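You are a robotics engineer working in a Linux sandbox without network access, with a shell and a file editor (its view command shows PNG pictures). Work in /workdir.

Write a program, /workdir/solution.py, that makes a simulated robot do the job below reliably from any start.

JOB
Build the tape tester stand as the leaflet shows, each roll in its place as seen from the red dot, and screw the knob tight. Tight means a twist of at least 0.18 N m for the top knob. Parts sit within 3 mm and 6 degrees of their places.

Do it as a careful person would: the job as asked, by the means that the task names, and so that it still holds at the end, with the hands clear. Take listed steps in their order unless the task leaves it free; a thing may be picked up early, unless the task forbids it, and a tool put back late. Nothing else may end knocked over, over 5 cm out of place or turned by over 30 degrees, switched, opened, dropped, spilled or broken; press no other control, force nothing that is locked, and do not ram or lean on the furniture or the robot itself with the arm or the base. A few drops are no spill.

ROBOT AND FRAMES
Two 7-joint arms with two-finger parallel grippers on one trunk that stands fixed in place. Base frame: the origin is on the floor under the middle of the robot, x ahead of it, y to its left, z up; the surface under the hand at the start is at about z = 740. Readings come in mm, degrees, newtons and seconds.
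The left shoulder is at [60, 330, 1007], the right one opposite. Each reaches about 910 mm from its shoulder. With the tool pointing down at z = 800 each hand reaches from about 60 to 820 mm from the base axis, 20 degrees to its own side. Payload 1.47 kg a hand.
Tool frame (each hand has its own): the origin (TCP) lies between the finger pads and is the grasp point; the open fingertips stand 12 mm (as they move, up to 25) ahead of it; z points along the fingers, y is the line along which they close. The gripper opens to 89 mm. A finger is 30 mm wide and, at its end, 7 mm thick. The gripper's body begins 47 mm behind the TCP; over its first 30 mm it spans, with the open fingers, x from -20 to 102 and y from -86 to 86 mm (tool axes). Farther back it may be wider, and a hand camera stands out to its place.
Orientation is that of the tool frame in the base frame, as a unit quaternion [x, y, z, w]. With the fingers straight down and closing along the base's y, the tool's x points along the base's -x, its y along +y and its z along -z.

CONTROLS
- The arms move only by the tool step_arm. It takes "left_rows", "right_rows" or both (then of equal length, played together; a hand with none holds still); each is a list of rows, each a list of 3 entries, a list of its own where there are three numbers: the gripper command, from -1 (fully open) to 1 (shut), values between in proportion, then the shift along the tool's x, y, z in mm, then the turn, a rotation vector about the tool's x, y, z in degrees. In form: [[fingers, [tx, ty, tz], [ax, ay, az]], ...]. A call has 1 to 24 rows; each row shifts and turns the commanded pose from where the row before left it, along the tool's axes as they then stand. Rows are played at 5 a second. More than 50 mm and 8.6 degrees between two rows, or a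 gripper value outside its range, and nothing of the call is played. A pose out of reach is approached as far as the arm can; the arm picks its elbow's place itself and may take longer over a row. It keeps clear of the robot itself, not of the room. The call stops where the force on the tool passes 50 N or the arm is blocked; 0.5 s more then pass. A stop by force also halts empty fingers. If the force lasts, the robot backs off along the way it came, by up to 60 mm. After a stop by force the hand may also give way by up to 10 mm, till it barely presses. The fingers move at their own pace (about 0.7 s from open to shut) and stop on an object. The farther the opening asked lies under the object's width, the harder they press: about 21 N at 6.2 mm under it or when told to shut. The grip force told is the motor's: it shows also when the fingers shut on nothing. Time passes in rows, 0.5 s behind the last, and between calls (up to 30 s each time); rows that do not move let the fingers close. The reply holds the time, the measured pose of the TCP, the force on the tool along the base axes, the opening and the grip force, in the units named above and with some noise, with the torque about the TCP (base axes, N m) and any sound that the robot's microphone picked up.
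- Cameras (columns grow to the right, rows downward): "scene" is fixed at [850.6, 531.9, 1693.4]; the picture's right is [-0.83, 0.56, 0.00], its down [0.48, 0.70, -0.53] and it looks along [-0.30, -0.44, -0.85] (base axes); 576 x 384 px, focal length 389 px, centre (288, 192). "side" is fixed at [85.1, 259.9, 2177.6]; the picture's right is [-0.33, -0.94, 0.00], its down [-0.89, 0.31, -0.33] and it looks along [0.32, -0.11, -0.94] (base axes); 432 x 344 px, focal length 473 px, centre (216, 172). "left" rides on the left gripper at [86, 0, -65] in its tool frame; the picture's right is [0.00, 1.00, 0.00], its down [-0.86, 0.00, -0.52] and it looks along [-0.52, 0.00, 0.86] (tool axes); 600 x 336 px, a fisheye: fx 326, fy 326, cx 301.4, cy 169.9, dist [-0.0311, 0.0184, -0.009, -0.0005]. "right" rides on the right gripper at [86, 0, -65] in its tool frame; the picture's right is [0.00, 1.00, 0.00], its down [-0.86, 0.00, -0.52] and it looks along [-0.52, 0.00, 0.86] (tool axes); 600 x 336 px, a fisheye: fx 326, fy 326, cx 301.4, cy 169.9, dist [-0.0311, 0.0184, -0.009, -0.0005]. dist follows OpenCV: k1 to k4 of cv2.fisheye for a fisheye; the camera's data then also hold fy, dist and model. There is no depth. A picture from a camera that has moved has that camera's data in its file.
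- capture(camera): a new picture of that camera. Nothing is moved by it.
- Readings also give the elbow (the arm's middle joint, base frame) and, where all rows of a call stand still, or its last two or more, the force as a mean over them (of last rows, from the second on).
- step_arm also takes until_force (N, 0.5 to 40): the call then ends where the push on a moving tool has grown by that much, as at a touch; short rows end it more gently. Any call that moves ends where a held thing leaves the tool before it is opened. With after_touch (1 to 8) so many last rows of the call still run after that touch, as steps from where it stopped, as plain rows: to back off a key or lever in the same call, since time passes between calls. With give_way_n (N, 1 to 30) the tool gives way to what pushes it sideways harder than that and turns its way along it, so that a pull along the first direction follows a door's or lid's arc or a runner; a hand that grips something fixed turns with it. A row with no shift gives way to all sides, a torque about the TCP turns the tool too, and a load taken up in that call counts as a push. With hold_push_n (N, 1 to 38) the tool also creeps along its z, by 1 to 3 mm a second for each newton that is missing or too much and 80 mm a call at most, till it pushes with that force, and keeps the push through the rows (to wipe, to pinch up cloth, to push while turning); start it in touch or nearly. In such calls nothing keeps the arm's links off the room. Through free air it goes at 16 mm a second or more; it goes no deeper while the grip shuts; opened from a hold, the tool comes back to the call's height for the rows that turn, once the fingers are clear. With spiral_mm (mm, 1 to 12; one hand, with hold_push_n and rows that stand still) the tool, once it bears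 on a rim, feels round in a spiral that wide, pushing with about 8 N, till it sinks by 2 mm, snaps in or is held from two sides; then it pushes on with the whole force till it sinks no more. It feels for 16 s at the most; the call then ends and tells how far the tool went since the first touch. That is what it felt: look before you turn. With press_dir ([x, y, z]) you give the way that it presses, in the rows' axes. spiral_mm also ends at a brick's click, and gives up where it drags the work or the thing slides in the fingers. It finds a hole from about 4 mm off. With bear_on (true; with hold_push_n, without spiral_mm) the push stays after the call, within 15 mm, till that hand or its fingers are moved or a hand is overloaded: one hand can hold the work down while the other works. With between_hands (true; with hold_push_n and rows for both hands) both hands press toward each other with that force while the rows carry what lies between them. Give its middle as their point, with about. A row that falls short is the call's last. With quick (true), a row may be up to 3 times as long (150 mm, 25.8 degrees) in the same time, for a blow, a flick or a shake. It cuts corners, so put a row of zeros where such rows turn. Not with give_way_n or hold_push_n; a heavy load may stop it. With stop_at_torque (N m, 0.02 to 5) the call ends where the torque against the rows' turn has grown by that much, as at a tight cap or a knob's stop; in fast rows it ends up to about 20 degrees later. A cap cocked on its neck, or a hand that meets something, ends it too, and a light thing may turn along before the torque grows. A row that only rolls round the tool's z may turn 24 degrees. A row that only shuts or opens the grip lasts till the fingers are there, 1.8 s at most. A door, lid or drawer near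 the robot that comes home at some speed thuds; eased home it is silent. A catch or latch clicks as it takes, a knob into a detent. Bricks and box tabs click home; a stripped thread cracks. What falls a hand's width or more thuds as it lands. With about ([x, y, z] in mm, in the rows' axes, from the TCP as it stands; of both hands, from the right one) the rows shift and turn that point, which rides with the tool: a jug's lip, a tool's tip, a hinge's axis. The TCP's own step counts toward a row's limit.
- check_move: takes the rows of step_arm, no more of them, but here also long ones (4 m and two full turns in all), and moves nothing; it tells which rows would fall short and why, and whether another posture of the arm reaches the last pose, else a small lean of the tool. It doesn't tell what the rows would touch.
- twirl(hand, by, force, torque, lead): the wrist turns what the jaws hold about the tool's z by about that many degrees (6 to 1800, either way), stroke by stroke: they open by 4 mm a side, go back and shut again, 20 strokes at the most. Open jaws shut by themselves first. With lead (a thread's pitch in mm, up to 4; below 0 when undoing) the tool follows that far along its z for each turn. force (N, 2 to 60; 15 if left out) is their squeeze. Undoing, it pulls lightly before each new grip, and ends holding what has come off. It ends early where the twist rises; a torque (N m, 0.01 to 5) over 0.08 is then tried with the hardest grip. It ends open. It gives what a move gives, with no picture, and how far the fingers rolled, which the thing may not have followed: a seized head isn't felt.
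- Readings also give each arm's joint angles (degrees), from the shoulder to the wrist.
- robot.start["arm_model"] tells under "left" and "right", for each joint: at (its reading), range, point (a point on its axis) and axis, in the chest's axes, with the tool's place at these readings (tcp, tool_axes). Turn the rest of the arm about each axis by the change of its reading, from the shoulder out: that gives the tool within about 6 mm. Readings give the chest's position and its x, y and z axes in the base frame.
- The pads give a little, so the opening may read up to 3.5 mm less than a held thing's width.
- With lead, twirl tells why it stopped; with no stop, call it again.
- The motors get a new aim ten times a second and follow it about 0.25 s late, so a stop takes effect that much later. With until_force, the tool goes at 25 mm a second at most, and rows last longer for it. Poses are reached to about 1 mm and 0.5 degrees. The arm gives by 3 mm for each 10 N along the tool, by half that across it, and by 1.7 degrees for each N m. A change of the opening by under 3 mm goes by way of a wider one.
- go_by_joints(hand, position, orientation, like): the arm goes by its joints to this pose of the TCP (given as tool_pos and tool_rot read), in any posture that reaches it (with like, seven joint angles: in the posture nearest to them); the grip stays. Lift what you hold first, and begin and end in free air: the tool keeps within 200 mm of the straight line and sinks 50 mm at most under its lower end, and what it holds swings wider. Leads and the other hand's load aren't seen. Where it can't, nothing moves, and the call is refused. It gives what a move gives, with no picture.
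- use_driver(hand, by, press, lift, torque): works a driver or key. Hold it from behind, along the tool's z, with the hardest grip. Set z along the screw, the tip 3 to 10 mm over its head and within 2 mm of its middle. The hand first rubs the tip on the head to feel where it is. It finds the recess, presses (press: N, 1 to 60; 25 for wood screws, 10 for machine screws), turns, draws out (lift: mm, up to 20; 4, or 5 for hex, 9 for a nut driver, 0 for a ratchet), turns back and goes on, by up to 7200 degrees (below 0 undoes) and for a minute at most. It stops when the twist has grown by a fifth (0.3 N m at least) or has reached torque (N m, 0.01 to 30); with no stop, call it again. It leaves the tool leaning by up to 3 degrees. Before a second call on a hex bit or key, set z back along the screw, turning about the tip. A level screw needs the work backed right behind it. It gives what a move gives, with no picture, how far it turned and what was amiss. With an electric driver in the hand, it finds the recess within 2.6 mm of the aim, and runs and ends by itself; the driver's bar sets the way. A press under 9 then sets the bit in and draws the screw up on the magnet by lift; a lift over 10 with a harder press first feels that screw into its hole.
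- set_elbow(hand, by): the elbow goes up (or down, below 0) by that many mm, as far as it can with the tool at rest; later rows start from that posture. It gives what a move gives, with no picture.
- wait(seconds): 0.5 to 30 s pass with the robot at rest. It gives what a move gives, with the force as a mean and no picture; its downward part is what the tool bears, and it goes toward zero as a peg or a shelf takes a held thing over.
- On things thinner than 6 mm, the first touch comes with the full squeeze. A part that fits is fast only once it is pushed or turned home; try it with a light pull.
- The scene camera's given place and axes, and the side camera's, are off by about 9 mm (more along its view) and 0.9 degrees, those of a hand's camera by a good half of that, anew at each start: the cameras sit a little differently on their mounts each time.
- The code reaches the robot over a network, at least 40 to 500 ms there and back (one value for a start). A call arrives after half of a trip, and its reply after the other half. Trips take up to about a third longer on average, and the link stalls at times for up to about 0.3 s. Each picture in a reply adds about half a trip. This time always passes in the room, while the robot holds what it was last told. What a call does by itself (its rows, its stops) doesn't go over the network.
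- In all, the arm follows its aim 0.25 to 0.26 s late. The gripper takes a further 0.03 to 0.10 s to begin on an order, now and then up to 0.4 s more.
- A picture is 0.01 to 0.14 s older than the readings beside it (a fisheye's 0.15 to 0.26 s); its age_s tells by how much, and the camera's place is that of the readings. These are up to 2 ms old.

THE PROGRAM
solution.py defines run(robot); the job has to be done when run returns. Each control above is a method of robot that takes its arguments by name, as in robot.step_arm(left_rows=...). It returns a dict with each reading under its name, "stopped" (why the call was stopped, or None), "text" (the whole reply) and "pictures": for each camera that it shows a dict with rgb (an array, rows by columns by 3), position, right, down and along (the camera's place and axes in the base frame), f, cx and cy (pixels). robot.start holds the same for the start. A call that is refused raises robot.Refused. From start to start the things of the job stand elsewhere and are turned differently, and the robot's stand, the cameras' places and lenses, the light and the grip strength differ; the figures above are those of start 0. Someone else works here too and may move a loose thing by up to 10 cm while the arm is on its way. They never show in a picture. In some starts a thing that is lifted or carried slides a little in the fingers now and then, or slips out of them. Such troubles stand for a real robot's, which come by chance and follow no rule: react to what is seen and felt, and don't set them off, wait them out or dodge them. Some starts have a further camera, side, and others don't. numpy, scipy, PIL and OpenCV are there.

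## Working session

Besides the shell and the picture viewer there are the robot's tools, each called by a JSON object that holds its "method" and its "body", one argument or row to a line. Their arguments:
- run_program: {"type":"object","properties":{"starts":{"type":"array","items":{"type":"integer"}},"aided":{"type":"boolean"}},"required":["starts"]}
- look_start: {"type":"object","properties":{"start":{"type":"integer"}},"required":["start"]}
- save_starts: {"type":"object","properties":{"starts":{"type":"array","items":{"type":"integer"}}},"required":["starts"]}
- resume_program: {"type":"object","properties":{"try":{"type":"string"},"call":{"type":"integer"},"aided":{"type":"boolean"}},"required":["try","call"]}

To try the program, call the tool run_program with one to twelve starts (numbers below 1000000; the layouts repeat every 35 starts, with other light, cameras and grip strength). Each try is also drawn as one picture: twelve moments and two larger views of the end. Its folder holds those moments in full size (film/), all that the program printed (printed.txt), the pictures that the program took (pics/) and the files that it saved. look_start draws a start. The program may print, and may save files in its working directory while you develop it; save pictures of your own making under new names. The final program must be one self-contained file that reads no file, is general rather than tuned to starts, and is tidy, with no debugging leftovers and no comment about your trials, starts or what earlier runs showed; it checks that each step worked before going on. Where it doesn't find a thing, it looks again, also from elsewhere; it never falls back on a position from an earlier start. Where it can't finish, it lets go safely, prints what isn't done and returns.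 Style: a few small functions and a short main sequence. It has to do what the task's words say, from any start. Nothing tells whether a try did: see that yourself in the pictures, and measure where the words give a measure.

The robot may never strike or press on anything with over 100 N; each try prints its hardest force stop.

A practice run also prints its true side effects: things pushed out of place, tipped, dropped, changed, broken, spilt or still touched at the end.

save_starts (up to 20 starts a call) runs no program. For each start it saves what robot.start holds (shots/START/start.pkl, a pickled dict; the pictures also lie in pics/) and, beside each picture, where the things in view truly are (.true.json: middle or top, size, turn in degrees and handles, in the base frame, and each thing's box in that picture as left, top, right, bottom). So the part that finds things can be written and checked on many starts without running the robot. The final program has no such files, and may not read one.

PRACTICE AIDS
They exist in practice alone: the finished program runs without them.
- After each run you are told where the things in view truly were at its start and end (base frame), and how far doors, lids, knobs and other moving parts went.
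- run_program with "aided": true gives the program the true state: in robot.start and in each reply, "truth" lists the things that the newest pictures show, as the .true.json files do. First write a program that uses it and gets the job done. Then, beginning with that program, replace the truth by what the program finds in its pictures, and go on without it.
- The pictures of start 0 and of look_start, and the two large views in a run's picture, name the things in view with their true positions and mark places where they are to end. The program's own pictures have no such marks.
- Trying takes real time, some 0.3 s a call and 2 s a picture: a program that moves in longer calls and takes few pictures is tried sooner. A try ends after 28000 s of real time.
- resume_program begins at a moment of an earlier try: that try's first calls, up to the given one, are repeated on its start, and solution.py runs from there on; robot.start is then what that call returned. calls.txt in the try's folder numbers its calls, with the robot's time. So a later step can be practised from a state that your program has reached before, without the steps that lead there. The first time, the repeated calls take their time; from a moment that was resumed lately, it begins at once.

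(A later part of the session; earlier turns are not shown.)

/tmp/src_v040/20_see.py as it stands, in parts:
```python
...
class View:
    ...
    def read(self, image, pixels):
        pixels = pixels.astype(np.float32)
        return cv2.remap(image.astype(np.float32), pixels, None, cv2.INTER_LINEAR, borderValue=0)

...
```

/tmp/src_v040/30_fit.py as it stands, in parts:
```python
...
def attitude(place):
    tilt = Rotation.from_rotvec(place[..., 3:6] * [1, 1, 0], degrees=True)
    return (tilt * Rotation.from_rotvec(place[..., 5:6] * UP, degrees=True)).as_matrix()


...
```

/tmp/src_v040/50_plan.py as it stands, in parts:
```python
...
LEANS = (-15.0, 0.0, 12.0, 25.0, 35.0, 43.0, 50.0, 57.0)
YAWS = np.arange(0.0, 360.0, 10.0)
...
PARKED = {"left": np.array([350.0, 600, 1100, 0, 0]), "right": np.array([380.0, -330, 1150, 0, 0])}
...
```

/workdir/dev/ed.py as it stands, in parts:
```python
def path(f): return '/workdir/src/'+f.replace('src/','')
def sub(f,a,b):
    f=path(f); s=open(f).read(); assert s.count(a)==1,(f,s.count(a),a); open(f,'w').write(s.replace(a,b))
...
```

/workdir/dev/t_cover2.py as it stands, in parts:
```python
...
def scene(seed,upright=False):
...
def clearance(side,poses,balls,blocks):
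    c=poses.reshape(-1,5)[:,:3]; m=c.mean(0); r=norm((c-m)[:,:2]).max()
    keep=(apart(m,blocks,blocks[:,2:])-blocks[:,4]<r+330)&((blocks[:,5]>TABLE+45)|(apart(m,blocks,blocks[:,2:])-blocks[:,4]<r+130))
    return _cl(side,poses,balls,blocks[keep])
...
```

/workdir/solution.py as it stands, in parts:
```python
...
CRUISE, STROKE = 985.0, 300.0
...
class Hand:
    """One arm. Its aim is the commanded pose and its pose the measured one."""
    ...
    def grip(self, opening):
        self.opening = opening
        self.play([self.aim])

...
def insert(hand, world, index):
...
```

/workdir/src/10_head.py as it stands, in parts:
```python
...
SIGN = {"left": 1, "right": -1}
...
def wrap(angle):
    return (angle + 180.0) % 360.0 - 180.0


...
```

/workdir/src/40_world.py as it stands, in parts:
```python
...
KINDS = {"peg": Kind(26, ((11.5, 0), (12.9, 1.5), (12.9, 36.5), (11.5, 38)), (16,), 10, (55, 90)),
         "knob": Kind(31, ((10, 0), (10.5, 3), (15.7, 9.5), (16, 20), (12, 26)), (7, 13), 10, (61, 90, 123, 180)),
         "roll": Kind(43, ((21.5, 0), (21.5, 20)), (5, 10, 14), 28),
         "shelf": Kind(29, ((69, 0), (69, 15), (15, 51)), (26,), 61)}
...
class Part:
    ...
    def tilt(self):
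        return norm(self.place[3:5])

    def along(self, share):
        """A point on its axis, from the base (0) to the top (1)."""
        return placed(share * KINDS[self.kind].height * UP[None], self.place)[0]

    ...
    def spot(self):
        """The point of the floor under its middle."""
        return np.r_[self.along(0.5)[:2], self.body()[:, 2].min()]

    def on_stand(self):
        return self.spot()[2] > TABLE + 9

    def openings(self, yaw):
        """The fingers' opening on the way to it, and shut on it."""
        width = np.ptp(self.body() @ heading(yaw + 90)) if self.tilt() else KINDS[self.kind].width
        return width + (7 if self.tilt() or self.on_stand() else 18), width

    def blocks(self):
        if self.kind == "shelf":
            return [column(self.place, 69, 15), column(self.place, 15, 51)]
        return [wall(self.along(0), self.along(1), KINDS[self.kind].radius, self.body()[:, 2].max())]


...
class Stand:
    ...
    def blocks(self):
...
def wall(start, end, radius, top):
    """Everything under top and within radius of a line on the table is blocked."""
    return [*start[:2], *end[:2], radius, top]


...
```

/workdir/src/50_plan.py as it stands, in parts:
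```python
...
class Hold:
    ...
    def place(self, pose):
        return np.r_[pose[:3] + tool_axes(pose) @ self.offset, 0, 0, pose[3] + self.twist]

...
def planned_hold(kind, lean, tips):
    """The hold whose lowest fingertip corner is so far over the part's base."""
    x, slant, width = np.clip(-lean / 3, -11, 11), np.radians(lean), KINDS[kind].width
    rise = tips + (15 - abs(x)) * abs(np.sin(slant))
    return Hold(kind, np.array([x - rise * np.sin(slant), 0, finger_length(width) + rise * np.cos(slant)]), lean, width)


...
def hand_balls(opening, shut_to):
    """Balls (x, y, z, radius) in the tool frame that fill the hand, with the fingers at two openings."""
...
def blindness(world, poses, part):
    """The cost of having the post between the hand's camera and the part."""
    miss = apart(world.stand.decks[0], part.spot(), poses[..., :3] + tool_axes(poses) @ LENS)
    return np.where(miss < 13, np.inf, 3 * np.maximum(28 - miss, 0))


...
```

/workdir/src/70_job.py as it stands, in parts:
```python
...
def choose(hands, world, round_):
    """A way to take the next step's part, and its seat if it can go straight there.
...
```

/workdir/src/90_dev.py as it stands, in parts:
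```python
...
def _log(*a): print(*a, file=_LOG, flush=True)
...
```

```bash
cd /workdir && cat > /tmp/dbg.py <<'E'
import sys; sys.argv=['x','0']
__name__='m'
exec(open('/workdir/dev/t_cover2.py').read())
for a in [(51,False),(212,False),(235,False),(244,False),(277,False),(139,True)]:
    w,p,tier,n=scene(*a); deck=w.stand.decks[-1]; w.todo=[('peg',n)]
    H={s:type('H',(),dict(aim=PARKED[s]))() for s in SIGN}
    try:
        while True:
            side,pose,tip,part,seat=choose(H,w,0)
            if part is p: break
            w.loose.remove(part)
    except Trouble: pass
    print(a,'deck',deck.round(),'left',[((q.spot()-deck[:3])@attitude(deck)).round(1) for q in w.loose if q.on_stand()],'way',round(wrap(p.place[5]-deck[5])))
    for q in w.loose:
        if q.on_stand() and not q.tilt():
            best=[]
            for lean in LEANS:
                poses=planned_hold('peg',lean,16).pose(q.place,YAWS); g=clearance('left',poses,hand_balls(*q.openings(0.)),w.blocks(q)); b=blindness(w,poses,q)<np.inf
                best.append((lean,g.max().round(1),g[b].max().round(1)))
            print('    ',np.array(best).T.tolist())
E
OMP_NUM_THREADS=1 python /tmp/dbg.py
```

```text
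(51, False) deck [586. -27. 834.   0.   0. 179.] left [array([-52.9,  -0.7,  15. ]), array([-30.9, -30.9,   5. ]), array([-30.9,  30.9,   5. ])] way -67
     [[-15.0, 0.0, 12.0, 25.0, 35.0, 43.0, 50.0, 57.0], [-2.3, -2.3, -2.3, -2.5, -2.4, -2.2, -2.0, -0.6], [-2.3, -2.3, -2.3, -2.5, -2.4, -2.2, -2.0, -0.6]]
     [[-15.0, 0.0, 12.0, 25.0, 35.0, 43.0, 50.0, 57.0], [-2.1, -2.1, -2.2, -1.6, -1.4, -1.1, -2.5, -3.9], [-2.1, -2.1, -2.2, -1.6, -1.4, -1.1, -2.5, -3.9]]
(212, False) deck [609.   5. 834.   0.   0. 180.] left [array([ 5.1, 35.6, 15. ]), array([30.9, 30.9,  5. ])] way -92
     [[-15.0, 0.0, 12.0, 25.0, 35.0, 43.0, 50.0, 57.0], [-3.3, -3.8, -3.4, -3.2, -4.0, -2.8, -0.9, 1.5], [-3.3, -3.8, -3.4, -3.2, -4.0, -2.8, -0.9, 1.5]]
(235, False) deck [546.  25. 740.   0.   0. 164.] left [array([-10. ,  32.9,  24. ]), array([-35.9,  35.9,  14. ])] way 82
     [[-15.0, 0.0, 12.0, 25.0, 35.0, 43.0, 50.0, 57.0], [-4.0, -5.1, -4.0, -4.0, -4.0, -2.8, -0.9, 1.3], [-4.0, -5.1, -4.0, -4.0, -4.0, -2.8, -0.9, 1.3]]
(244, False) deck [554. -12. 740.   0.   0. 180.] left [array([25.3,  5. , 24. ]), array([35.9, 35.9, 14. ])] way 79
     [[-15.0, 0.0, 12.0, 25.0, 35.0, 43.0, 50.0, 57.0], [-1.5, -0.3, -1.3, -2.0, -1.9, -4.0, -4.0, -4.0], [-1.5, -2.2, -2.2, -2.0, -1.9, -4.0, -4.0, -4.0]]
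(277, False) deck [485. 200. 834.   0.   0. 185.] left [array([-41.2,  -6.4,  15. ]), array([-30.9, -30.9,   5. ])] way 29
     [[-15.0, 0.0, 12.0, 25.0, 35.0, 43.0, 50.0, 57.0], [-4.0, -4.1, -4.1, -3.8, -4.0, -2.8, -0.9, 1.4], [-4.0, -4.1, -4.1, -3.8, -4.0, -2.8, -0.9, 1.4]]
(139, True) deck [559. -45. 740.   0.   0. 180.] left [array([-24.2, -12.2,  24. ])] way 162
     [[-15.0, 0.0, 12.0, 25.0, 35.0, 43.0, 50.0, 57.0], [-4.0, -9.8, 2.6, 1.5, 1.5, 2.9, 4.5, 6.3], [-4.0, -9.8, -5.7, -5.1, -4.0, 2.9, 4.5, 6.3]]
```

```bash
cd /workdir && python - <<'E'
import sys; sys.path.insert(0,'dev')
from ed import *
sub('40_world.py','wall(self.along(0), self.along(1), KINDS','wall(self.along(0.25), self.along(0.75), KINDS')
E
OMP_NUM_THREADS=1 python /tmp/dbg.py | cut -c1-200
cat > dev/x_drop.py <<'E'

# dev: let go of parts on the way to their seats, to practise the recovery
_P = DROP_ODDS; _R = []; _dropped = defaultdict(int)
_tr = Hand.travel
def _travel(self, world, goal):
    if not _R: _R.append(np.random.default_rng(int(1000 * abs(world.stand.decks[0][0]))))
    rng, step = _R[0], len(world.todo)
    if self.hold and _sys._getframe(1).f_code.co_name == "line_up" and _dropped[step] < 1:
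        low = goal[2] < CRUISE
        if rng.uniform() < _P.get(self.hold.kind, 0) * (0.65 if low else 0.35):
            _dropped[step] += 1
            if low:
                goal = np.array(goal); goal[2] += rng.uniform() * (CRUISE - 3 - goal[2]); goal[:2] += rng.normal(size=2) * 3
            _tr(self, world, goal); _log("VIA LETGO", self.hold.kind, self.pose.round(), "call", _N[0])
            self.grip(self.hold.width + 8); self.grip(0)
    _tr(self, world, goal)
Hand.travel = _travel
E
echo 'DROP_ODDS = {"peg": 0.55, "knob": 0.9}' > /tmp/odds.py; dev/build.sh dev /tmp/odds.py dev/x_drop.py
```

```text
(51, False) deck [586. -27. 834.   0.   0. 179.] left [array([-52.9,  -0.7,  15. ])] way -67
(212, False) deck [609.   5. 834.   0.   0. 180.] left [array([ 5.1, 35.6, 15. ]), array([30.9, 30.9,  5. ])] way -92
     [[-15.0, 0.0, 12.0, 25.0, 35.0, 43.0, 50.0, 57.0], [-1.9, -1.9, -2.0, -3.2, -4.0, -2.8, -0.2, 2.4], [-1.9, -1.9, -2.0, -3.2, -4.0, -2.8, -0.2, 2.4]]
(235, False) deck [546.  25. 740.   0.   0. 164.] left [array([-10. ,  32.9,  24. ]), array([-35.9,  35.9,  14. ])] way 82
     [[-15.0, 0.0, 12.0, 25.0, 35.0, 43.0, 50.0, 57.0], [-4.0, -3.5, -4.0, -4.0, -4.0, -2.8, -0.3, 2.3], [-4.0, -3.5, -4.0, -4.0, -4.0, -2.8, -0.3, 2.3]]
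(244, False) deck [554. -12. 740.   0.   0. 180.] left [array([25.3,  5. , 24. ])] way 79
(277, False) deck [485. 200. 834.   0.   0. 185.] left [array([-41.2,  -6.4,  15. ])] way 29
(139, True) deck [559. -45. 740.   0.   0. 180.] left [array([-24.2, -12.2,  24. ])] way 162
     [[-15.0, 0.0, 12.0, 25.0, 35.0, 43.0, 50.0, 57.0], [-4.0, -9.8, 2.6, 1.5, 1.5, 2.9, 4.5, 6.3], [-4.0, -9.8, -5.7, -5.1, -4.0, 2.9, 4.5, 6.3]]
1572 solution.py
```

{"method": "run_program", "body": {
  "starts": [0,1,2,3,4,5,6,7,8,9,10,11]
}}

```text
start 0: the program ran to its end; ended at 2595 s after 1527 calls; force stops 0; side effects: none; picture: runs/041_start0/film.png
truly, at the start (base frame, mm): tester stand foot middle [523.0, 44.0, 817.0], turned -88.0 degrees; wooden peg middle [527.0, 314.0, 763.0], turned -164.0 degrees; red tester roll middle [756.0, -23.0, 750.0], turned 89.0 degrees; wooden peg middle [644.0, 390.0, 763.0], turned -135.0 degrees; yellow tester roll middle [704.0, -351.0, 750.0], turned 175.0 degrees; wooden peg middle [406.0, 326.0, 759.0], turned 48.0 degrees; green tester roll middle [471.0, -166.0, 750.0], turned -62.0 degrees; wooden peg middle [585.0, 199.0, 759.0], turned -97.0 degrees; blue tester roll middle [696.0, -124.0, 754.0], turned 29.0 degrees; round shelf middle [699.0, 175.0, 765.0], turned -90.0 degrees; wooden peg middle [390.0, 82.0, 759.0], turned 165.0 degrees; pink tester roll middle [380.0, -57.0, 750.0], turned -41.0 degrees; wooden peg middle [403.0, 185.0, 759.0], turned -131.0 degrees; orange tester roll middle [721.0, -262.0, 754.0], turned -111.0 degrees; wooden peg middle [676.0, -20.0, 759.0], turned 32.0 degrees; teal tester roll middle [390.0, -228.0, 750.0], turned 129.0 degrees
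truly, at the end (base frame, mm): tester stand foot middle [525.0, 44.0, 817.0], turned -89.0 degrees; wooden peg middle [494.0, 13.0, 858.0], turned -36.0 degrees; red tester roll middle [490.0, 81.0, 774.0], turned -32.0 degrees; wooden peg middle [556.0, 12.0, 858.0], turned -17.0 degrees; yellow tester roll middle [489.0, 8.0, 774.0], turned -66.0 degrees; wooden peg middle [561.0, 80.0, 773.0], turned -82.0 degrees; green tester roll middle [562.0, 9.0, 774.0], turned 67.0 degrees; wooden peg middle [561.0, 8.0, 773.0], turned -48.0 degrees; blue tester roll middle [560.0, 80.0, 774.0], turned -32.0 degrees; round shelf middle [525.0, 44.0, 859.0], turned -90.0 degrees; wooden peg middle [556.0, 74.0, 858.0], turned -48.0 degrees; pink tester roll middle [494.0, 75.0, 859.0], turned -2.0 degrees; wooden peg middle [489.0, 80.0, 773.0], turned 118.0 degrees; orange tester roll middle [495.0, 14.0, 859.0], turned -11.0 degrees; wooden peg middle [489.0, 7.0, 773.0], turned 91.0 degrees; teal tester roll middle [556.0, 12.0, 859.0], turned 28.0 degrees
Setback: the peg is not seen in its place.
Setback: the peg is not seen in its place.
Setback: the peg is not where it was.
Setback: the peg is not where it was.
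Setback: the peg is not where it was.
Setback: the peg is not where it was.
Setback: the peg is not where it was.
Setback: the peg has left the fingers.
Setback: no peg is in sight.
Setback: no peg is in sight.
Setback: the peg is not seen in its place.
Setback: the peg is not where it was.
Setback: the peg is not where it was.
Setback: no hand can get at the peg.
Setback: the peg is not where it was.
Setback: the knob has left the fingers.
The stand is built and the knob is tight.

start 1: the program ran to its end; ended at 2356 s after 1322 calls; force stops 0; side effects: none; picture: runs/041_start1/film.png
truly, at the start (base frame, mm): tester stand foot middle [504.0, 101.0, 817.0], turned 10.0 degrees; wooden peg middle [395.0, 281.0, 759.0], turned 174.0 degrees; red tester roll middle [346.0, -186.0, 750.0], turned 29.0 degrees; wooden peg middle [661.0, 432.0, 763.0], turned -124.0 degrees; yellow tester roll middle [759.0, 99.0, 750.0], turned 108.0 degrees; wooden peg middle [592.0, 311.0, 759.0], turned 43.0 degrees; green tester roll middle [555.0, 237.0, 750.0], turned -157.0 degrees; wooden peg middle [891.0, 440.0, 759.0], turned -72.0 degrees; blue tester roll middle [839.0, -145.0, 750.0], turned -59.0 degrees; round shelf middle [695.0, 229.0, 765.0], turned -91.0 degrees; wooden peg middle [459.0, 379.0, 759.0], turned -172.0 degrees; pink tester roll middle [624.0, -52.0, 754.0], turned -16.0 degrees; wooden peg middle [595.0, 543.0, 759.0], turned 20.0 degrees; orange tester roll middle [533.0, -304.0, 750.0], turned -110.0 degrees; wooden peg middle [696.0, 120.0, 759.0], turned 98.0 degrees; teal tester roll middle [560.0, -61.0, 754.0], turned -90.0 degrees
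truly, at the end (base frame, mm): tester stand foot middle [505.0, 101.0, 817.0], turned 10.0 degrees; wooden peg middle [534.0, 143.0, 773.0], turned 154.0 degrees; red tester roll middle [475.0, 61.0, 774.0], turned 40.0 degrees; wooden peg middle [546.0, 72.0, 773.0], turned -90.0 degrees; yellow tester roll middle [546.0, 72.0, 774.0], turned -113.0 degrees; wooden peg middle [541.0, 76.0, 858.0], turned -87.0 degrees; green tester roll middle [535.0, 143.0, 774.0], turned 73.0 degrees; wooden peg middle [530.0, 137.0, 858.0], turned 50.0 degrees; blue tester roll middle [464.0, 131.0, 774.0], turned -69.0 degrees; round shelf middle [505.0, 101.0, 859.0], turned -170.0 degrees; wooden peg middle [463.0, 131.0, 773.0], turned 48.0 degrees; pink tester roll middle [480.0, 66.0, 859.0], turned -46.0 degrees; wooden peg middle [470.0, 126.0, 858.0], turned -35.0 degrees; orange tester roll middle [542.0, 76.0, 859.0], turned -72.0 degrees; wooden peg middle [480.0, 65.0, 858.0], turned 28.0 degrees; teal tester roll middle [530.0, 138.0, 859.0], turned -170.0 degrees
Setback: the peg is not seen in its place.
Setback: the peg is not where it was.
Setback: the peg is not seen in its place.
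Setback: the peg is not seen in its place.
Setback: the peg is not seen in its place.
Setback: the peg is not where it was.
Setback: the peg is not where it was.
Setback: the peg is not where it was.
Setback: no hand can get at the peg.
Setback: no hand can get at the peg.
Setback: no hand can get at the peg.
Setback: the knob has left the fingers.
The stand is built and the knob is tight.

start 2: the program ran to its end; ended at 1736 s after 1017 calls; force stops 0; side effects: stand peg on the floor; picture: runs/041_start2/film.png
truly, at the start (base frame, mm): tester stand foot middle [609.0, 55.0, 817.0], turned -90.0 degrees; wooden peg middle [469.0, 208.0, 759.0], turned -5.0 degrees; red tester roll middle [510.0, -173.0, 750.0], turned -92.0 degrees; wooden peg middle [400.0, 334.0, 759.0], turned -87.0 degrees; yellow tester roll middle [726.0, -232.0, 754.0], turned -37.0 degrees; wooden peg middle [879.0, 402.0, 759.0], turned 23.0 degrees; green tester roll middle [549.0, 177.0, 750.0], turned 144.0 degrees; wooden peg middle [435.0, 265.0, 759.0], turned 149.0 degrees; blue tester roll middle [520.0, -72.0, 750.0], turned 157.0 degrees; round shelf middle [759.0, 164.0, 765.0], turned -89.0 degrees; wooden peg middle [515.0, 380.0, 759.0], turned 37.0 degrees; pink tester roll middle [864.0, -323.0, 750.0], turned -6.0 degrees; wooden peg middle [497.0, 94.0, 759.0], turned -22.0 degrees; orange tester roll middle [632.0, -131.0, 754.0], turned 19.0 degrees; wooden peg middle [771.0, 397.0, 763.0], turned -49.0 degrees; teal tester roll middle [774.0, -19.0, 750.0], turned 11.0 degrees
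truly, at the end (base frame, mm): tester stand foot middle [609.0, 55.0, 817.0], turned -90.0 degrees; wooden peg middle [579.0, 23.0, 858.0], turned 165.0 degrees; red tester roll middle [573.0, 89.0, 774.0], turned -89.0 degrees; wooden peg middle [646.0, 19.0, 773.0], turned -56.0 degrees; yellow tester roll middle [574.0, 20.0, 774.0], turned 63.0 degrees; wooden peg middle [640.0, 87.0, 858.0], turned -32.0 degrees; green tester roll middle [646.0, 20.0, 774.0], turned 174.0 degrees; wooden peg middle [645.0, 92.0, 773.0], turned 122.0 degrees; blue tester roll middle [646.0, 91.0, 774.0], turned 57.0 degrees; round shelf middle [609.0, 55.0, 859.0], turned -89.0 degrees; wooden peg middle [641.0, 25.0, 858.0], turned -64.0 degrees; pink tester roll middle [864.0, -323.0, 750.0], turned -6.0 degrees; wooden peg middle [125.0, 300.0, 13.0], turned -39.0 degrees; orange tester roll middle [632.0, -131.0, 754.0], turned 19.0 degrees; wooden peg middle [574.0, 19.0, 773.0], turned -112.0 degrees; teal tester roll middle [774.0, -19.0, 750.0], turned 11.0 degrees
Setback: the peg is not seen in its place.
Setback: the peg is not seen in its place.
Setback: the peg is not where it was.
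Setback: the peg is not where it was.
Setback: the peg is not where it was.
Setback: the peg is not where it was.
Setback: the peg is not where it was.
Setback: the peg has left the fingers.
Setback: no peg is in sight.
Setback: no peg is in sight.
Setback: no peg is in sight.
Setback: no peg is in sight.
Setback: no peg is in sight.
Setback: no peg is in sight.
Setback: no peg is in sight.
Setback: no peg is in sight.
Setback: no peg is in sight.
Setback: no peg is in sight.
Not done: peg, orange, teal, purple, pink, knob

start 3: the program ran to its end; ended at 2789 s after 1582 calls; force stops 0; side effects: none; picture: runs/041_start3/film.png
truly, at the start (base frame, mm): tester stand foot middle [559.0, 105.0, 817.0], turned -90.0 degrees; wooden peg middle [413.0, 389.0, 759.0], turned 35.0 degrees; red tester roll middle [832.0, -186.0, 750.0], turned 106.0 degrees; wooden peg middle [397.0, 193.0, 759.0], turned 85.0 degrees; yellow tester roll middle [373.0, 2.0, 750.0], turned -165.0 degrees; wooden peg middle [514.0, 477.0, 759.0], turned 13.0 degrees; green tester roll middle [646.0, -98.0, 754.0], turned 96.0 degrees; wooden peg middle [747.0, 510.0, 759.0], turned 165.0 degrees; blue tester roll middle [377.0, -117.0, 750.0], turned 141.0 degrees; round shelf middle [707.0, 206.0, 765.0], turned -91.0 degrees; wooden peg middle [421.0, 333.0, 759.0], turned 172.0 degrees; pink tester roll middle [549.0, -121.0, 754.0], turned 172.0 degrees; wooden peg middle [430.0, 149.0, 759.0], turned 89.0 degrees; orange tester roll middle [733.0, 26.0, 750.0], turned -151.0 degrees; wooden peg middle [834.0, 358.0, 759.0], turned -143.0 degrees; teal tester roll middle [450.0, -41.0, 750.0], turned -50.0 degrees
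truly, at the end (base frame, mm): tester stand foot middle [561.0, 114.0, 817.0], turned -94.0 degrees; wooden peg middle [523.0, 80.0, 773.0], turned 74.0 degrees; red tester roll middle [529.0, 151.0, 774.0], turned 85.0 degrees; wooden peg middle [528.0, 152.0, 773.0], turned -36.0 degrees; yellow tester roll middle [524.0, 80.0, 774.0], turned -45.0 degrees; wooden peg middle [600.0, 147.0, 773.0], turned 2.0 degrees; green tester roll middle [595.0, 76.0, 774.0], turned -145.0 degrees; wooden peg middle [484.0, 241.0, 753.0], turned 128.0 degrees; blue tester roll middle [600.0, 146.0, 774.0], turned 50.0 degrees; round shelf middle [561.0, 114.0, 859.0], turned -3.0 degrees; wooden peg middle [435.0, 329.0, 753.0], turned 148.0 degrees; pink tester roll middle [549.0, -121.0, 754.0], turned 172.0 degrees; wooden peg middle [534.0, 89.0, 861.0], turned -178.0 degrees; orange tester roll middle [733.0, 26.0, 750.0], turned -151.0 degrees; wooden peg middle [834.0, 358.0, 759.0], turned -143.0 degrees; teal tester roll middle [450.0, -41.0, 750.0], turned -50.0 degrees
Setback: the peg is not seen in its place.
Setback: the fingers did not get the peg.
Setback: the peg is not where it was.
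Setback: the hand met something on its way.
Setback: the fingers did not get the peg.
Setback: the peg is not where it was.
Setback: the fingers did not get the peg.
Setback: the peg is not where it was.
Setback: the peg is not where it was.
Setback: the peg is not seen in its place.
Setback: the peg is not where it was.
Setback: the peg is not where it was.
Setback: the peg is not where it was.
Setback: the peg is not where it was.
Setback: the peg is not where it was.
Setback: the peg is not where it was.
Setback: the peg is not where it was.
Setback: the peg is not where it was.
Setback: the peg is not seen in its place.
Setback: the peg is not seen in its place.
Setback: the peg can't be taken so that it fits.
Setback: the peg is not where it was.
Setback: the peg is not where it was.
Setback: the peg is not where it was.
Setback: the peg is not where it was.
Setback: the fingers did not get the peg.
Setback: no hand can get at the peg.
Setback: the peg is not where it was.
Setback: the fingers did not get the peg.
Not done: peg, peg, peg, peg, orange, teal, purple, pink, knob

start 4: the program ran to its end; ended at 1884 s after 915 calls; force stops 0; side effects: stand peg on the floor; stand peg on the floor; picture: runs/041_start4/film.png
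truly, at the start (base frame, mm): tester stand foot middle [500.0, -26.0, 817.0], turned 58.0 degrees; wooden peg middle [526.0, 376.0, 759.0], turned 61.0 degrees; red tester roll middle [547.0, -291.0, 754.0], turned -154.0 degrees; wooden peg middle [543.0, 283.0, 763.0], turned -43.0 degrees; yellow tester roll middle [397.0, -196.0, 750.0], turned -151.0 degrees; wooden peg middle [697.0, 348.0, 759.0], turned 91.0 degrees; green tester roll middle [598.0, -367.0, 754.0], turned 174.0 degrees; wooden peg middle [604.0, 373.0, 759.0], turned -16.0 degrees; blue tester roll middle [646.0, -468.0, 750.0], turned 122.0 degrees; round shelf middle [709.0, 80.0, 765.0], turned -94.0 degrees; wooden peg middle [451.0, 143.0, 759.0], turned -104.0 degrees; pink tester roll middle [479.0, -188.0, 750.0], turned -10.0 degrees; wooden peg middle [780.0, 399.0, 759.0], turned 55.0 degrees; orange tester roll middle [851.0, -305.0, 750.0], turned 127.0 degrees; wooden peg middle [812.0, 233.0, 759.0], turned 56.0 degrees; teal tester roll middle [466.0, -297.0, 750.0], turned -2.0 degrees
truly, at the end (base frame, mm): tester stand foot middle [501.0, -26.0, 817.0], turned 58.0 degrees; wooden peg middle [506.0, -155.0, 753.0], turned 134.0 degrees; red tester roll middle [511.0, -75.0, 774.0], turned 116.0 degrees; wooden peg middle [550.0, -15.0, 773.0], turned 37.0 degrees; yellow tester roll middle [550.0, -15.0, 774.0], turned -172.0 degrees; wooden peg middle [511.0, -76.0, 773.0], turned -159.0 degrees; green tester roll middle [491.0, 23.0, 774.0], turned -156.0 degrees; wooden peg middle [330.0, -131.0, 19.0], turned -73.0 degrees; blue tester roll middle [452.0, -37.0, 774.0], turned 72.0 degrees; round shelf middle [500.0, -26.0, 859.0], turned -122.0 degrees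; wooden peg middle [293.0, 45.0, 13.0], turned -31.0 degrees; pink tester roll middle [478.0, -189.0, 750.0], turned -10.0 degrees; wooden peg middle [490.0, 23.0, 773.0], turned -6.0 degrees; orange tester roll middle [851.0, -305.0, 750.0], turned 127.0 degrees; wooden peg middle [451.0, -37.0, 773.0], turned 105.0 degrees; teal tester roll middle [466.0, -297.0, 750.0], turned -2.0 degrees
Setback: the peg is not seen in its place.
Setback: the peg is not seen in its place.
Setback: the peg is not seen in its place.
Setback: the peg is not seen in its place.
Setback: the peg is not seen in its place.
Setback: the peg is not where it was.
Setback: no hand can get at the peg.
Setback: no hand can get at the peg.
Setback: no hand can get at the peg.
Setback: the peg is not where it was.
Setback: no hand can get at the peg.
Setback: no hand can get at the peg.
Setback: the peg is not where it was.
Setback: no hand can get at the peg.
Setback: no hand can get at the peg.
Setback: the peg is not where it was.
Not done: peg, peg, peg, orange, teal, purple, pink, knob

start 5: the program ran to its end; ended at 1615 s after 899 calls; force stops 0; side effects: none; picture: runs/041_start5/film.png
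truly, at the start (base frame, mm): tester stand foot middle [508.0, 109.0, 817.0], turned 114.0 degrees; wooden peg middle [502.0, 467.0, 759.0], turned 15.0 degrees; red tester roll middle [724.0, -151.0, 754.0], turned 46.0 degrees; wooden peg middle [517.0, 562.0, 759.0], turned -24.0 degrees; yellow tester roll middle [433.0, -303.0, 750.0], turned -65.0 degrees; wooden peg middle [598.0, 269.0, 759.0], turned 57.0 degrees; green tester roll middle [358.0, -20.0, 750.0], turned -145.0 degrees; wooden peg middle [717.0, 368.0, 763.0], turned -151.0 degrees; blue tester roll middle [713.0, -227.0, 754.0], turned 160.0 degrees; round shelf middle [704.0, 231.0, 765.0], turned -92.0 degrees; wooden peg middle [447.0, 366.0, 759.0], turned 15.0 degrees; pink tester roll middle [562.0, -57.0, 754.0], turned -132.0 degrees; wooden peg middle [450.0, 276.0, 759.0], turned 42.0 degrees; orange tester roll middle [724.0, -52.0, 754.0], turned 130.0 degrees; wooden peg middle [661.0, 414.0, 763.0], turned -145.0 degrees; teal tester roll middle [633.0, -194.0, 754.0], turned 70.0 degrees
truly, at the end (base frame, mm): tester stand foot middle [508.0, 109.0, 817.0], turned 115.0 degrees; wooden peg middle [502.0, 467.0, 759.0], turned 15.0 degrees; red tester roll middle [556.0, 92.0, 774.0], turned 176.0 degrees; wooden peg middle [461.0, 127.0, 773.0], turned 15.0 degrees; yellow tester roll middle [525.0, 157.0, 774.0], turned -154.0 degrees; wooden peg middle [526.0, 157.0, 773.0], turned 37.0 degrees; green tester roll middle [461.0, 128.0, 774.0], turned 125.0 degrees; wooden peg middle [474.0, 123.0, 861.0], turned -116.0 degrees; blue tester roll middle [491.0, 63.0, 774.0], turned -100.0 degrees; round shelf middle [508.0, 109.0, 859.0], turned -65.0 degrees; wooden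 peg middle [524.0, 150.0, 858.0], turned 6.0 degrees; pink tester roll middle [562.0, -57.0, 754.0], turned -132.0 degrees; wooden peg middle [495.0, 304.0, 753.0], turned -51.0 degrees; orange tester roll middle [724.0, -52.0, 754.0], turned 130.0 degrees; wooden peg middle [556.0, 92.0, 773.0], turned 109.0 degrees; teal tester roll middle [633.0, -194.0, 754.0], turned 70.0 degrees
Setback: the peg is not seen in its place.
Setback: the peg is not where it was.
Setback: the peg is not seen in its place.
Setback: the peg has left the fingers.
Setback: the peg is not seen in its place.
Setback: the peg is not where it was.
Setback: the peg is not where it was.
Setback: the peg is not where it was.
Setback: the peg is not where it was.
Setback: the peg is not where it was.
Setback: the peg is not where it was.
Setback: the peg is not where it was.
Setback: the peg is not where it was.
Setback: the peg is not where it was.
Not done: peg, peg, peg, orange, teal, purple, pink, knob

start 6: the program ran to its end; ended at 2062 s after 1112 calls; force stops 0; side effects: none; picture: runs/041_start6/film.png
truly, at the start (base frame, mm): tester stand foot middle [586.0, -27.0, 817.0], turned -91.0 degrees; wooden peg middle [624.0, 391.0, 759.0], turned -137.0 degrees; red tester roll middle [655.0, -457.0, 750.0], turned -2.0 degrees; wooden peg middle [604.0, 94.0, 759.0], turned -95.0 degrees; yellow tester roll middle [648.0, -181.0, 754.0], turned 171.0 degrees; wooden peg middle [682.0, 351.0, 759.0], turned -33.0 degrees; green tester roll middle [760.0, -360.0, 754.0], turned -94.0 degrees; wooden peg middle [705.0, -31.0, 759.0], turned 141.0 degrees; blue tester roll middle [757.0, -267.0, 754.0], turned -104.0 degrees; round shelf middle [755.0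, 88.0, 765.0], turned -90.0 degrees; wooden peg middle [769.0, 232.0, 763.0], turned 101.0 degrees; pink tester roll middle [641.0, -319.0, 754.0], turned -179.0 degrees; wooden peg middle [506.0, 317.0, 759.0], turned -160.0 degrees; orange tester roll middle [451.0, -396.0, 750.0], turned 141.0 degrees; wooden peg middle [904.0, 223.0, 759.0], turned 156.0 degrees; teal tester roll middle [613.0, -247.0, 754.0], turned 103.0 degrees
truly, at the end (base frame, mm): tester stand foot middle [588.0, -24.0, 817.0], turned -93.0 degrees; wooden peg middle [625.0, 9.0, 773.0], turned 166.0 degrees; red tester roll middle [555.0, 14.0, 774.0], turned 36.0 degrees; wooden peg middle [554.0, 13.0, 773.0], turned -107.0 degrees; yellow tester roll middle [550.0, -58.0, 774.0], turned -121.0 degrees; wooden peg middle [555.0, -53.0, 858.0], turned 45.0 degrees; green tester roll middle [622.0, -61.0, 774.0], turned 64.0 degrees; wooden peg middle [617.0, -58.0, 858.0], turned -13.0 degrees; blue tester roll middle [625.0, 9.0, 774.0], turned 153.0 degrees; round shelf middle [588.0, -25.0, 859.0], turned -94.0 degrees; wooden peg middle [550.0, -59.0, 773.0], turned 90.0 degrees; pink tester roll middle [559.0, 8.0, 859.0], turned 94.0 degrees; wooden peg middle [622.0, -62.0, 773.0], turned -8.0 degrees; orange tester roll middle [556.0, -52.0, 859.0], turned 145.0 degrees; wooden peg middle [621.0, 4.0, 858.0], turned -180.0 degrees; teal tester roll middle [617.0, -59.0, 859.0], turned 117.0 degrees
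Setback: the peg is not seen in its place.
Setback: the peg has shifted.
Setback: the peg is not seen in its place.
Setback: the peg is not where it was.
Setback: the peg has left the fingers.
Setback: the peg has left the fingers.
Setback: the knob has left the fingers.
The stand is built and the knob is tight.

start 7: the program ran to its end; ended at 1141 s after 683 calls; force stops 0; side effects: none; picture: runs/041_start7/film.png
truly, at the start (base frame, mm): tester stand foot middle [559.0, -45.0, 817.0], turned -90.0 degrees; wooden peg middle [612.0, 387.0, 759.0], turned 131.0 degrees; red tester roll middle [717.0, -465.0, 750.0], turned 27.0 degrees; wooden peg middle [411.0, 170.0, 759.0], turned -150.0 degrees; yellow tester roll middle [687.0, -289.0, 754.0], turned 28.0 degrees; wooden peg middle [492.0, 71.0, 759.0], turned 8.0 degrees; green tester roll middle [691.0, -115.0, 750.0], turned 33.0 degrees; wooden peg middle [500.0, 341.0, 759.0], turned -67.0 degrees; blue tester roll middle [681.0, -38.0, 750.0], turned 167.0 degrees; round shelf middle [699.0, 75.0, 765.0], turned -90.0 degrees; wooden peg middle [582.0, 242.0, 763.0], turned -62.0 degrees; pink tester roll middle [595.0, -313.0, 754.0], turned -139.0 degrees; wooden peg middle [698.0, 293.0, 763.0], turned -165.0 degrees; orange tester roll middle [832.0, -321.0, 750.0], turned -65.0 degrees; wooden peg middle [434.0, 280.0, 759.0], turned 35.0 degrees; teal tester roll middle [435.0, -312.0, 750.0], turned -105.0 degrees
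truly, at the end (base frame, mm): tester stand foot middle [559.0, -45.0, 817.0], turned -90.0 degrees; wooden peg middle [612.0, 387.0, 759.0], turned 131.0 degrees; red tester roll middle [524.0, -9.0, 774.0], turned -3.0 degrees; wooden peg middle [523.0, -9.0, 773.0], turned 100.0 degrees; yellow tester roll middle [524.0, -80.0, 774.0], turned 68.0 degrees; wooden peg middle [595.0, -9.0, 773.0], turned -72.0 degrees; green tester roll middle [594.0, -80.0, 774.0], turned 82.0 degrees; wooden peg middle [534.0, -71.0, 861.0], turned -77.0 degrees; blue tester roll middle [596.0, -10.0, 774.0], turned 77.0 degrees; round shelf middle [559.0, -45.0, 859.0], turned -90.0 degrees; wooden peg middle [523.0, -81.0, 773.0], turned -102.0 degrees; pink tester roll middle [595.0, -313.0, 754.0], turned -139.0 degrees; wooden peg middle [698.0, 293.0, 763.0], turned -165.0 degrees; orange tester roll middle [832.0, -321.0, 750.0], turned -65.0 degrees; wooden peg middle [595.0, -81.0, 773.0], turned 71.0 degrees; teal tester roll middle [435.0, -312.0, 750.0], turned -105.0 degrees
Setback: the peg is not seen in its place.
Setback: the peg is not where it was.
Setback: the peg is not where it was.
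Setback: the peg is not where it was.
Setback: the peg is not where it was.
Setback: the peg is not where it was.
Setback: the peg is not where it was.
Setback: no hand can get at the peg.
Setback: the peg is not where it was.
Setback: the peg is not where it was.
Not done: peg, peg, peg, peg, orange, teal, purple, pink, knob

start 8: the program ran to its end; ended at 615 s after 346 calls; force stops 0; side effects: none; picture: runs/041_start8/film.png
truly, at the start (base frame, mm): tester stand foot middle [440.0, 124.0, 817.0], turned 174.0 degrees; wooden peg middle [705.0, 342.0, 763.0], turned -174.0 degrees; red tester roll middle [653.0, -412.0, 750.0], turned -173.0 degrees; wooden peg middle [608.0, 418.0, 759.0], turned -131.0 degrees; yellow tester roll middle [476.0, -274.0, 750.0], turned 43.0 degrees; wooden peg middle [580.0, 248.0, 763.0], turned -165.0 degrees; green tester roll middle [615.0, -32.0, 750.0], turned -46.0 degrees; wooden peg middle [778.0, 425.0, 759.0], turned 146.0 degrees; blue tester roll middle [714.0, 15.0, 750.0], turned -90.0 degrees; round shelf middle [679.0, 130.0, 765.0], turned -90.0 degrees; wooden peg middle [807.0, 317.0, 759.0], turned 55.0 degrees; pink tester roll middle [521.0, -430.0, 750.0], turned -177.0 degrees; wooden peg middle [599.0, 307.0, 763.0], turned -14.0 degrees; orange tester roll middle [370.0, -85.0, 750.0], turned -85.0 degrees; wooden peg middle [662.0, 265.0, 763.0], turned -90.0 degrees; teal tester roll middle [685.0, -238.0, 754.0], turned -29.0 degrees
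truly, at the end (base frame, mm): tester stand foot middle [440.0, 124.0, 817.0], turned 174.0 degrees; wooden peg middle [705.0, 342.0, 763.0], turned -174.0 degrees; red tester roll middle [653.0, -412.0, 750.0], turned -173.0 degrees; wooden peg middle [608.0, 418.0, 759.0], turned -131.0 degrees; yellow tester roll middle [476.0, -274.0, 750.0], turned 43.0 degrees; wooden peg middle [580.0, 248.0, 763.0], turned -165.0 degrees; green tester roll middle [615.0, -32.0, 750.0], turned -46.0 degrees; wooden peg middle [778.0, 425.0, 759.0], turned 146.0 degrees; blue tester roll middle [714.0, 15.0, 750.0], turned -90.0 degrees; round shelf middle [679.0, 130.0, 765.0], turned -90.0 degrees; wooden peg middle [434.0, 168.0, 777.0], turned -3.0 degrees; pink tester roll middle [521.0, -430.0, 750.0], turned -177.0 degrees; wooden peg middle [408.0, 164.0, 773.0], turned -150.0 degrees; orange tester roll middle [370.0, -85.0, 750.0], turned -85.0 degrees; wooden peg middle [573.0, 304.0, 763.0], turned -77.0 degrees; teal tester roll middle [685.0, -238.0, 754.0], turned -29.0 degrees
Setback: the peg is not where it was.
Setback: the peg is not seen in its place.
Setback: no hand can get at the peg.
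Setback: no hand can get at the peg.
Setback: no hand can get at the peg.
Setback: no hand can get at the peg.
Setback: no hand can get at the peg.
Setback: no hand can get at the peg.
Setback: no hand can get at the peg.
Setback: no hand can get at the peg.
Not done: peg, peg, peg, peg, yellow, green, blue, red, shelf, peg, peg, peg, peg, orange, teal, purple, pink, knob

start 9: the program ran to its end; ended at 1532 s after 907 calls; force stops 0; side effects: none; picture: runs/041_start9/film.png
truly, at the start (base frame, mm): tester stand foot middle [417.0, 107.0, 817.0], turned -178.0 degrees; wooden peg middle [584.0, 425.0, 763.0], turned -120.0 degrees; red tester roll middle [588.0, 131.0, 750.0], turned -130.0 degrees; wooden peg middle [695.0, 537.0, 759.0], turned 179.0 degrees; yellow tester roll middle [593.0, -161.0, 754.0], turned 178.0 degrees; wooden peg middle [722.0, 477.0, 759.0], turned 18.0 degrees; green tester roll middle [625.0, 33.0, 750.0], turned -9.0 degrees; wooden peg middle [725.0, 113.0, 759.0], turned 152.0 degrees; blue tester roll middle [560.0, -84.0, 754.0], turned 155.0 degrees; round shelf middle [708.0, 236.0, 765.0], turned -91.0 degrees; wooden peg middle [543.0, 498.0, 759.0], turned 155.0 degrees; pink tester roll middle [390.0, -192.0, 750.0], turned 8.0 degrees; wooden peg middle [514.0, 295.0, 759.0], turned -93.0 degrees; orange tester roll middle [689.0, -198.0, 754.0], turned -39.0 degrees; wooden peg middle [693.0, 347.0, 763.0], turned 100.0 degrees; teal tester roll middle [544.0, 44.0, 750.0], turned 45.0 degrees
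truly, at the end (base frame, mm): tester stand foot middle [418.0, 105.0, 817.0], turned -178.0 degrees; wooden peg middle [564.0, 357.0, 763.0], turned -121.0 degrees; red tester roll middle [452.0, 141.0, 774.0], turned -159.0 degrees; wooden peg middle [452.0, 142.0, 773.0], turned -147.0 degrees; yellow tester roll middle [380.0, 139.0, 774.0], turned 158.0 degrees; wooden peg middle [722.0, 477.0, 759.0], turned 18.0 degrees; green tester roll middle [384.0, 68.0, 774.0], turned 72.0 degrees; wooden peg middle [455.0, 70.0, 773.0], turned 30.0 degrees; blue tester roll middle [456.0, 71.0, 774.0], turned -105.0 degrees; round shelf middle [418.0, 105.0, 859.0], turned -85.0 degrees; wooden peg middle [384.0, 126.0, 861.0], turned 11.0 degrees; pink tester roll middle [390.0, -192.0, 750.0], turned 8.0 degrees; wooden peg middle [383.0, 68.0, 773.0], turned -30.0 degrees; orange tester roll middle [689.0, -198.0, 754.0], turned -39.0 degrees; wooden peg middle [423.0, -62.0, 759.0], turned 51.0 degrees; teal tester roll middle [544.0, 44.0, 750.0], turned 45.0 degrees
Setback: the peg is not where it was.
Setback: the peg is not seen in its place.
Setback: the peg is not seen in its place.
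Setback: the peg is not seen in its place.
Setback: the peg is not seen in its place.
Setback: the peg is not where it was.
Setback: the fingers did not get the peg.
Setback: the peg is not where it was.
Setback: the peg is not where it was.
Setback: the peg is not where it was.
Setback: the peg is not where it was.
Setback: the peg is not where it was.
Setback: the hand met something on its way.
Setback: the peg is not where it was.
Not done: peg, peg, peg, peg, orange, teal, purple, pink, knob

start 10: the program ran to its end; ended at 1815 s after 1079 calls; force stops 0; side effects: none; picture: runs/041_start10/film.png
truly, at the start (base frame, mm): tester stand foot middle [536.0, -2.0, 817.0], turned -82.0 degrees; wooden peg middle [704.0, 417.0, 759.0], turned 88.0 degrees; red tester roll middle [726.0, -60.0, 750.0], turned 154.0 degrees; wooden peg middle [810.0, 292.0, 759.0], turned 162.0 degrees; yellow tester roll middle [459.0, -385.0, 750.0], turned -46.0 degrees; wooden peg middle [332.0, 248.0, 759.0], turned -89.0 degrees; green tester roll middle [601.0, -221.0, 754.0], turned -135.0 degrees; wooden peg middle [605.0, 417.0, 759.0], turned 108.0 degrees; blue tester roll middle [339.0, -90.0, 750.0], turned -39.0 degrees; round shelf middle [699.0, 142.0, 765.0], turned -90.0 degrees; wooden peg middle [450.0, 213.0, 759.0], turned 33.0 degrees; pink tester roll middle [568.0, -446.0, 750.0], turned 120.0 degrees; wooden peg middle [639.0, 246.0, 763.0], turned 36.0 degrees; orange tester roll middle [695.0, -230.0, 754.0], turned 2.0 degrees; wooden peg middle [583.0, 132.0, 759.0], turned 153.0 degrees; teal tester roll middle [705.0, -310.0, 754.0], turned -130.0 degrees
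truly, at the end (base frame, mm): tester stand foot middle [536.0, -2.0, 817.0], turned -81.0 degrees; wooden peg middle [563.0, 33.0, 858.0], turned -106.0 degrees; red tester roll middle [496.0, 26.0, 774.0], turned 134.0 degrees; wooden peg middle [506.0, -43.0, 773.0], turned -167.0 degrees; yellow tester roll middle [507.0, -42.0, 774.0], turned 103.0 degrees; wooden peg middle [510.0, -37.0, 858.0], turned 109.0 degrees; green tester roll middle [577.0, -31.0, 774.0], turned -85.0 degrees; wooden peg middle [577.0, -32.0, 773.0], turned -162.0 degrees; blue tester roll middle [566.0, 37.0, 774.0], turned -118.0 degrees; round shelf middle [536.0, -2.0, 859.0], turned -83.0 degrees; wooden peg middle [495.0, 28.0, 773.0], turned 111.0 degrees; pink tester roll middle [501.0, 26.0, 859.0], turned -41.0 degrees; wooden peg middle [502.0, 25.0, 858.0], turned -102.0 degrees; orange tester roll middle [510.0, -35.0, 859.0], turned 80.0 degrees; wooden peg middle [566.0, 38.0, 773.0], turned 142.0 degrees; teal tester roll middle [573.0, -29.0, 859.0], turned -103.0 degrees
Setback: the peg is not seen in its place.
Setback: the peg is not where it was.
Setback: the peg is not seen in its place.
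Setback: the peg has left the fingers.
Setback: the knob has left the fingers.
Setback: no knob is in sight.
Setback: no knob is in sight.
Setback: no knob is in sight.
Setback: no knob is in sight.
Setback: no knob is in sight.
Setback: no knob is in sight.
Setback: no knob is in sight.
Setback: no knob is in sight.
Setback: no knob is in sight.
Not done: knob

start 11: the program ran to its end; ended at 993 s after 575 calls; force stops 0; side effects: stand peg is still touched; picture: runs/041_start11/film.png
truly, at the start (base frame, mm): tester stand foot middle [454.0, 12.0, 817.0], turned -65.0 degrees; wooden peg middle [534.0, 156.0, 759.0], turned -95.0 degrees; red tester roll middle [597.0, -240.0, 754.0], turned 21.0 degrees; wooden peg middle [566.0, 413.0, 759.0], turned -23.0 degrees; yellow tester roll middle [477.0, -394.0, 750.0], turned -151.0 degrees; wooden peg middle [365.0, 322.0, 759.0], turned -109.0 degrees; green tester roll middle [710.0, -11.0, 750.0], turned -57.0 degrees; wooden peg middle [669.0, 253.0, 763.0], turned 38.0 degrees; blue tester roll middle [730.0, -299.0, 754.0], turned 118.0 degrees; round shelf middle [690.0, 126.0, 765.0], turned -87.0 degrees; wooden peg middle [545.0, 206.0, 759.0], turned 48.0 degrees; pink tester roll middle [474.0, -287.0, 750.0], turned 110.0 degrees; wooden peg middle [401.0, 247.0, 759.0], turned 11.0 degrees; orange tester roll middle [687.0, -209.0, 754.0], turned -105.0 degrees; wooden peg middle [614.0, 281.0, 763.0], turned 157.0 degrees; teal tester roll middle [630.0, 10.0, 750.0], turned 76.0 degrees
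truly, at the end (base frame, mm): tester stand foot middle [455.0, 12.0, 817.0], turned -65.0 degrees; wooden peg middle [441.0, -29.0, 858.0], turned -96.0 degrees; red tester roll middle [409.0, 29.0, 774.0], turned 61.0 degrees; wooden peg middle [472.0, 59.0, 773.0], turned -123.0 degrees; yellow tester roll middle [438.0, -35.0, 774.0], turned 19.0 degrees; wooden peg middle [408.0, 29.0, 773.0], turned -29.0 degrees; green tester roll middle [504.0, -5.0, 774.0], turned 53.0 degrees; wooden peg middle [399.0, 179.0, 975.0], turned 5.0 degrees; blue tester roll middle [472.0, 59.0, 774.0], turned 88.0 degrees; round shelf middle [455.0, 12.0, 859.0], turned -65.0 degrees; wooden peg middle [496.0, -3.0, 858.0], turned -48.0 degrees; pink tester roll middle [474.0, -287.0, 750.0], turned 110.0 degrees; wooden peg middle [290.0, 263.0, 753.0], turned 26.0 degrees; orange tester roll middle [687.0, -209.0, 754.0], turned -105.0 degrees; wooden peg middle [438.0, -36.0, 773.0], turned -133.0 degrees; teal tester roll middle [630.0, 10.0, 750.0], turned 76.0 degrees
Setback: the peg has left the fingers.
Setback: the peg is not seen in its place.
Setback: the peg has left the fingers.
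Setback: the arm fell short.
Setback: the arm fell short.
Setback: the arm fell short.
Setback: the arm fell short.
Setback: the arm fell short.
Setback: the arm fell short.
Setback: the arm fell short.
Setback: the arm fell short.
Setback: the arm fell short.
Setback: the arm fell short.
Not done: peg, peg, orange, teal, purple, pink, knob
```

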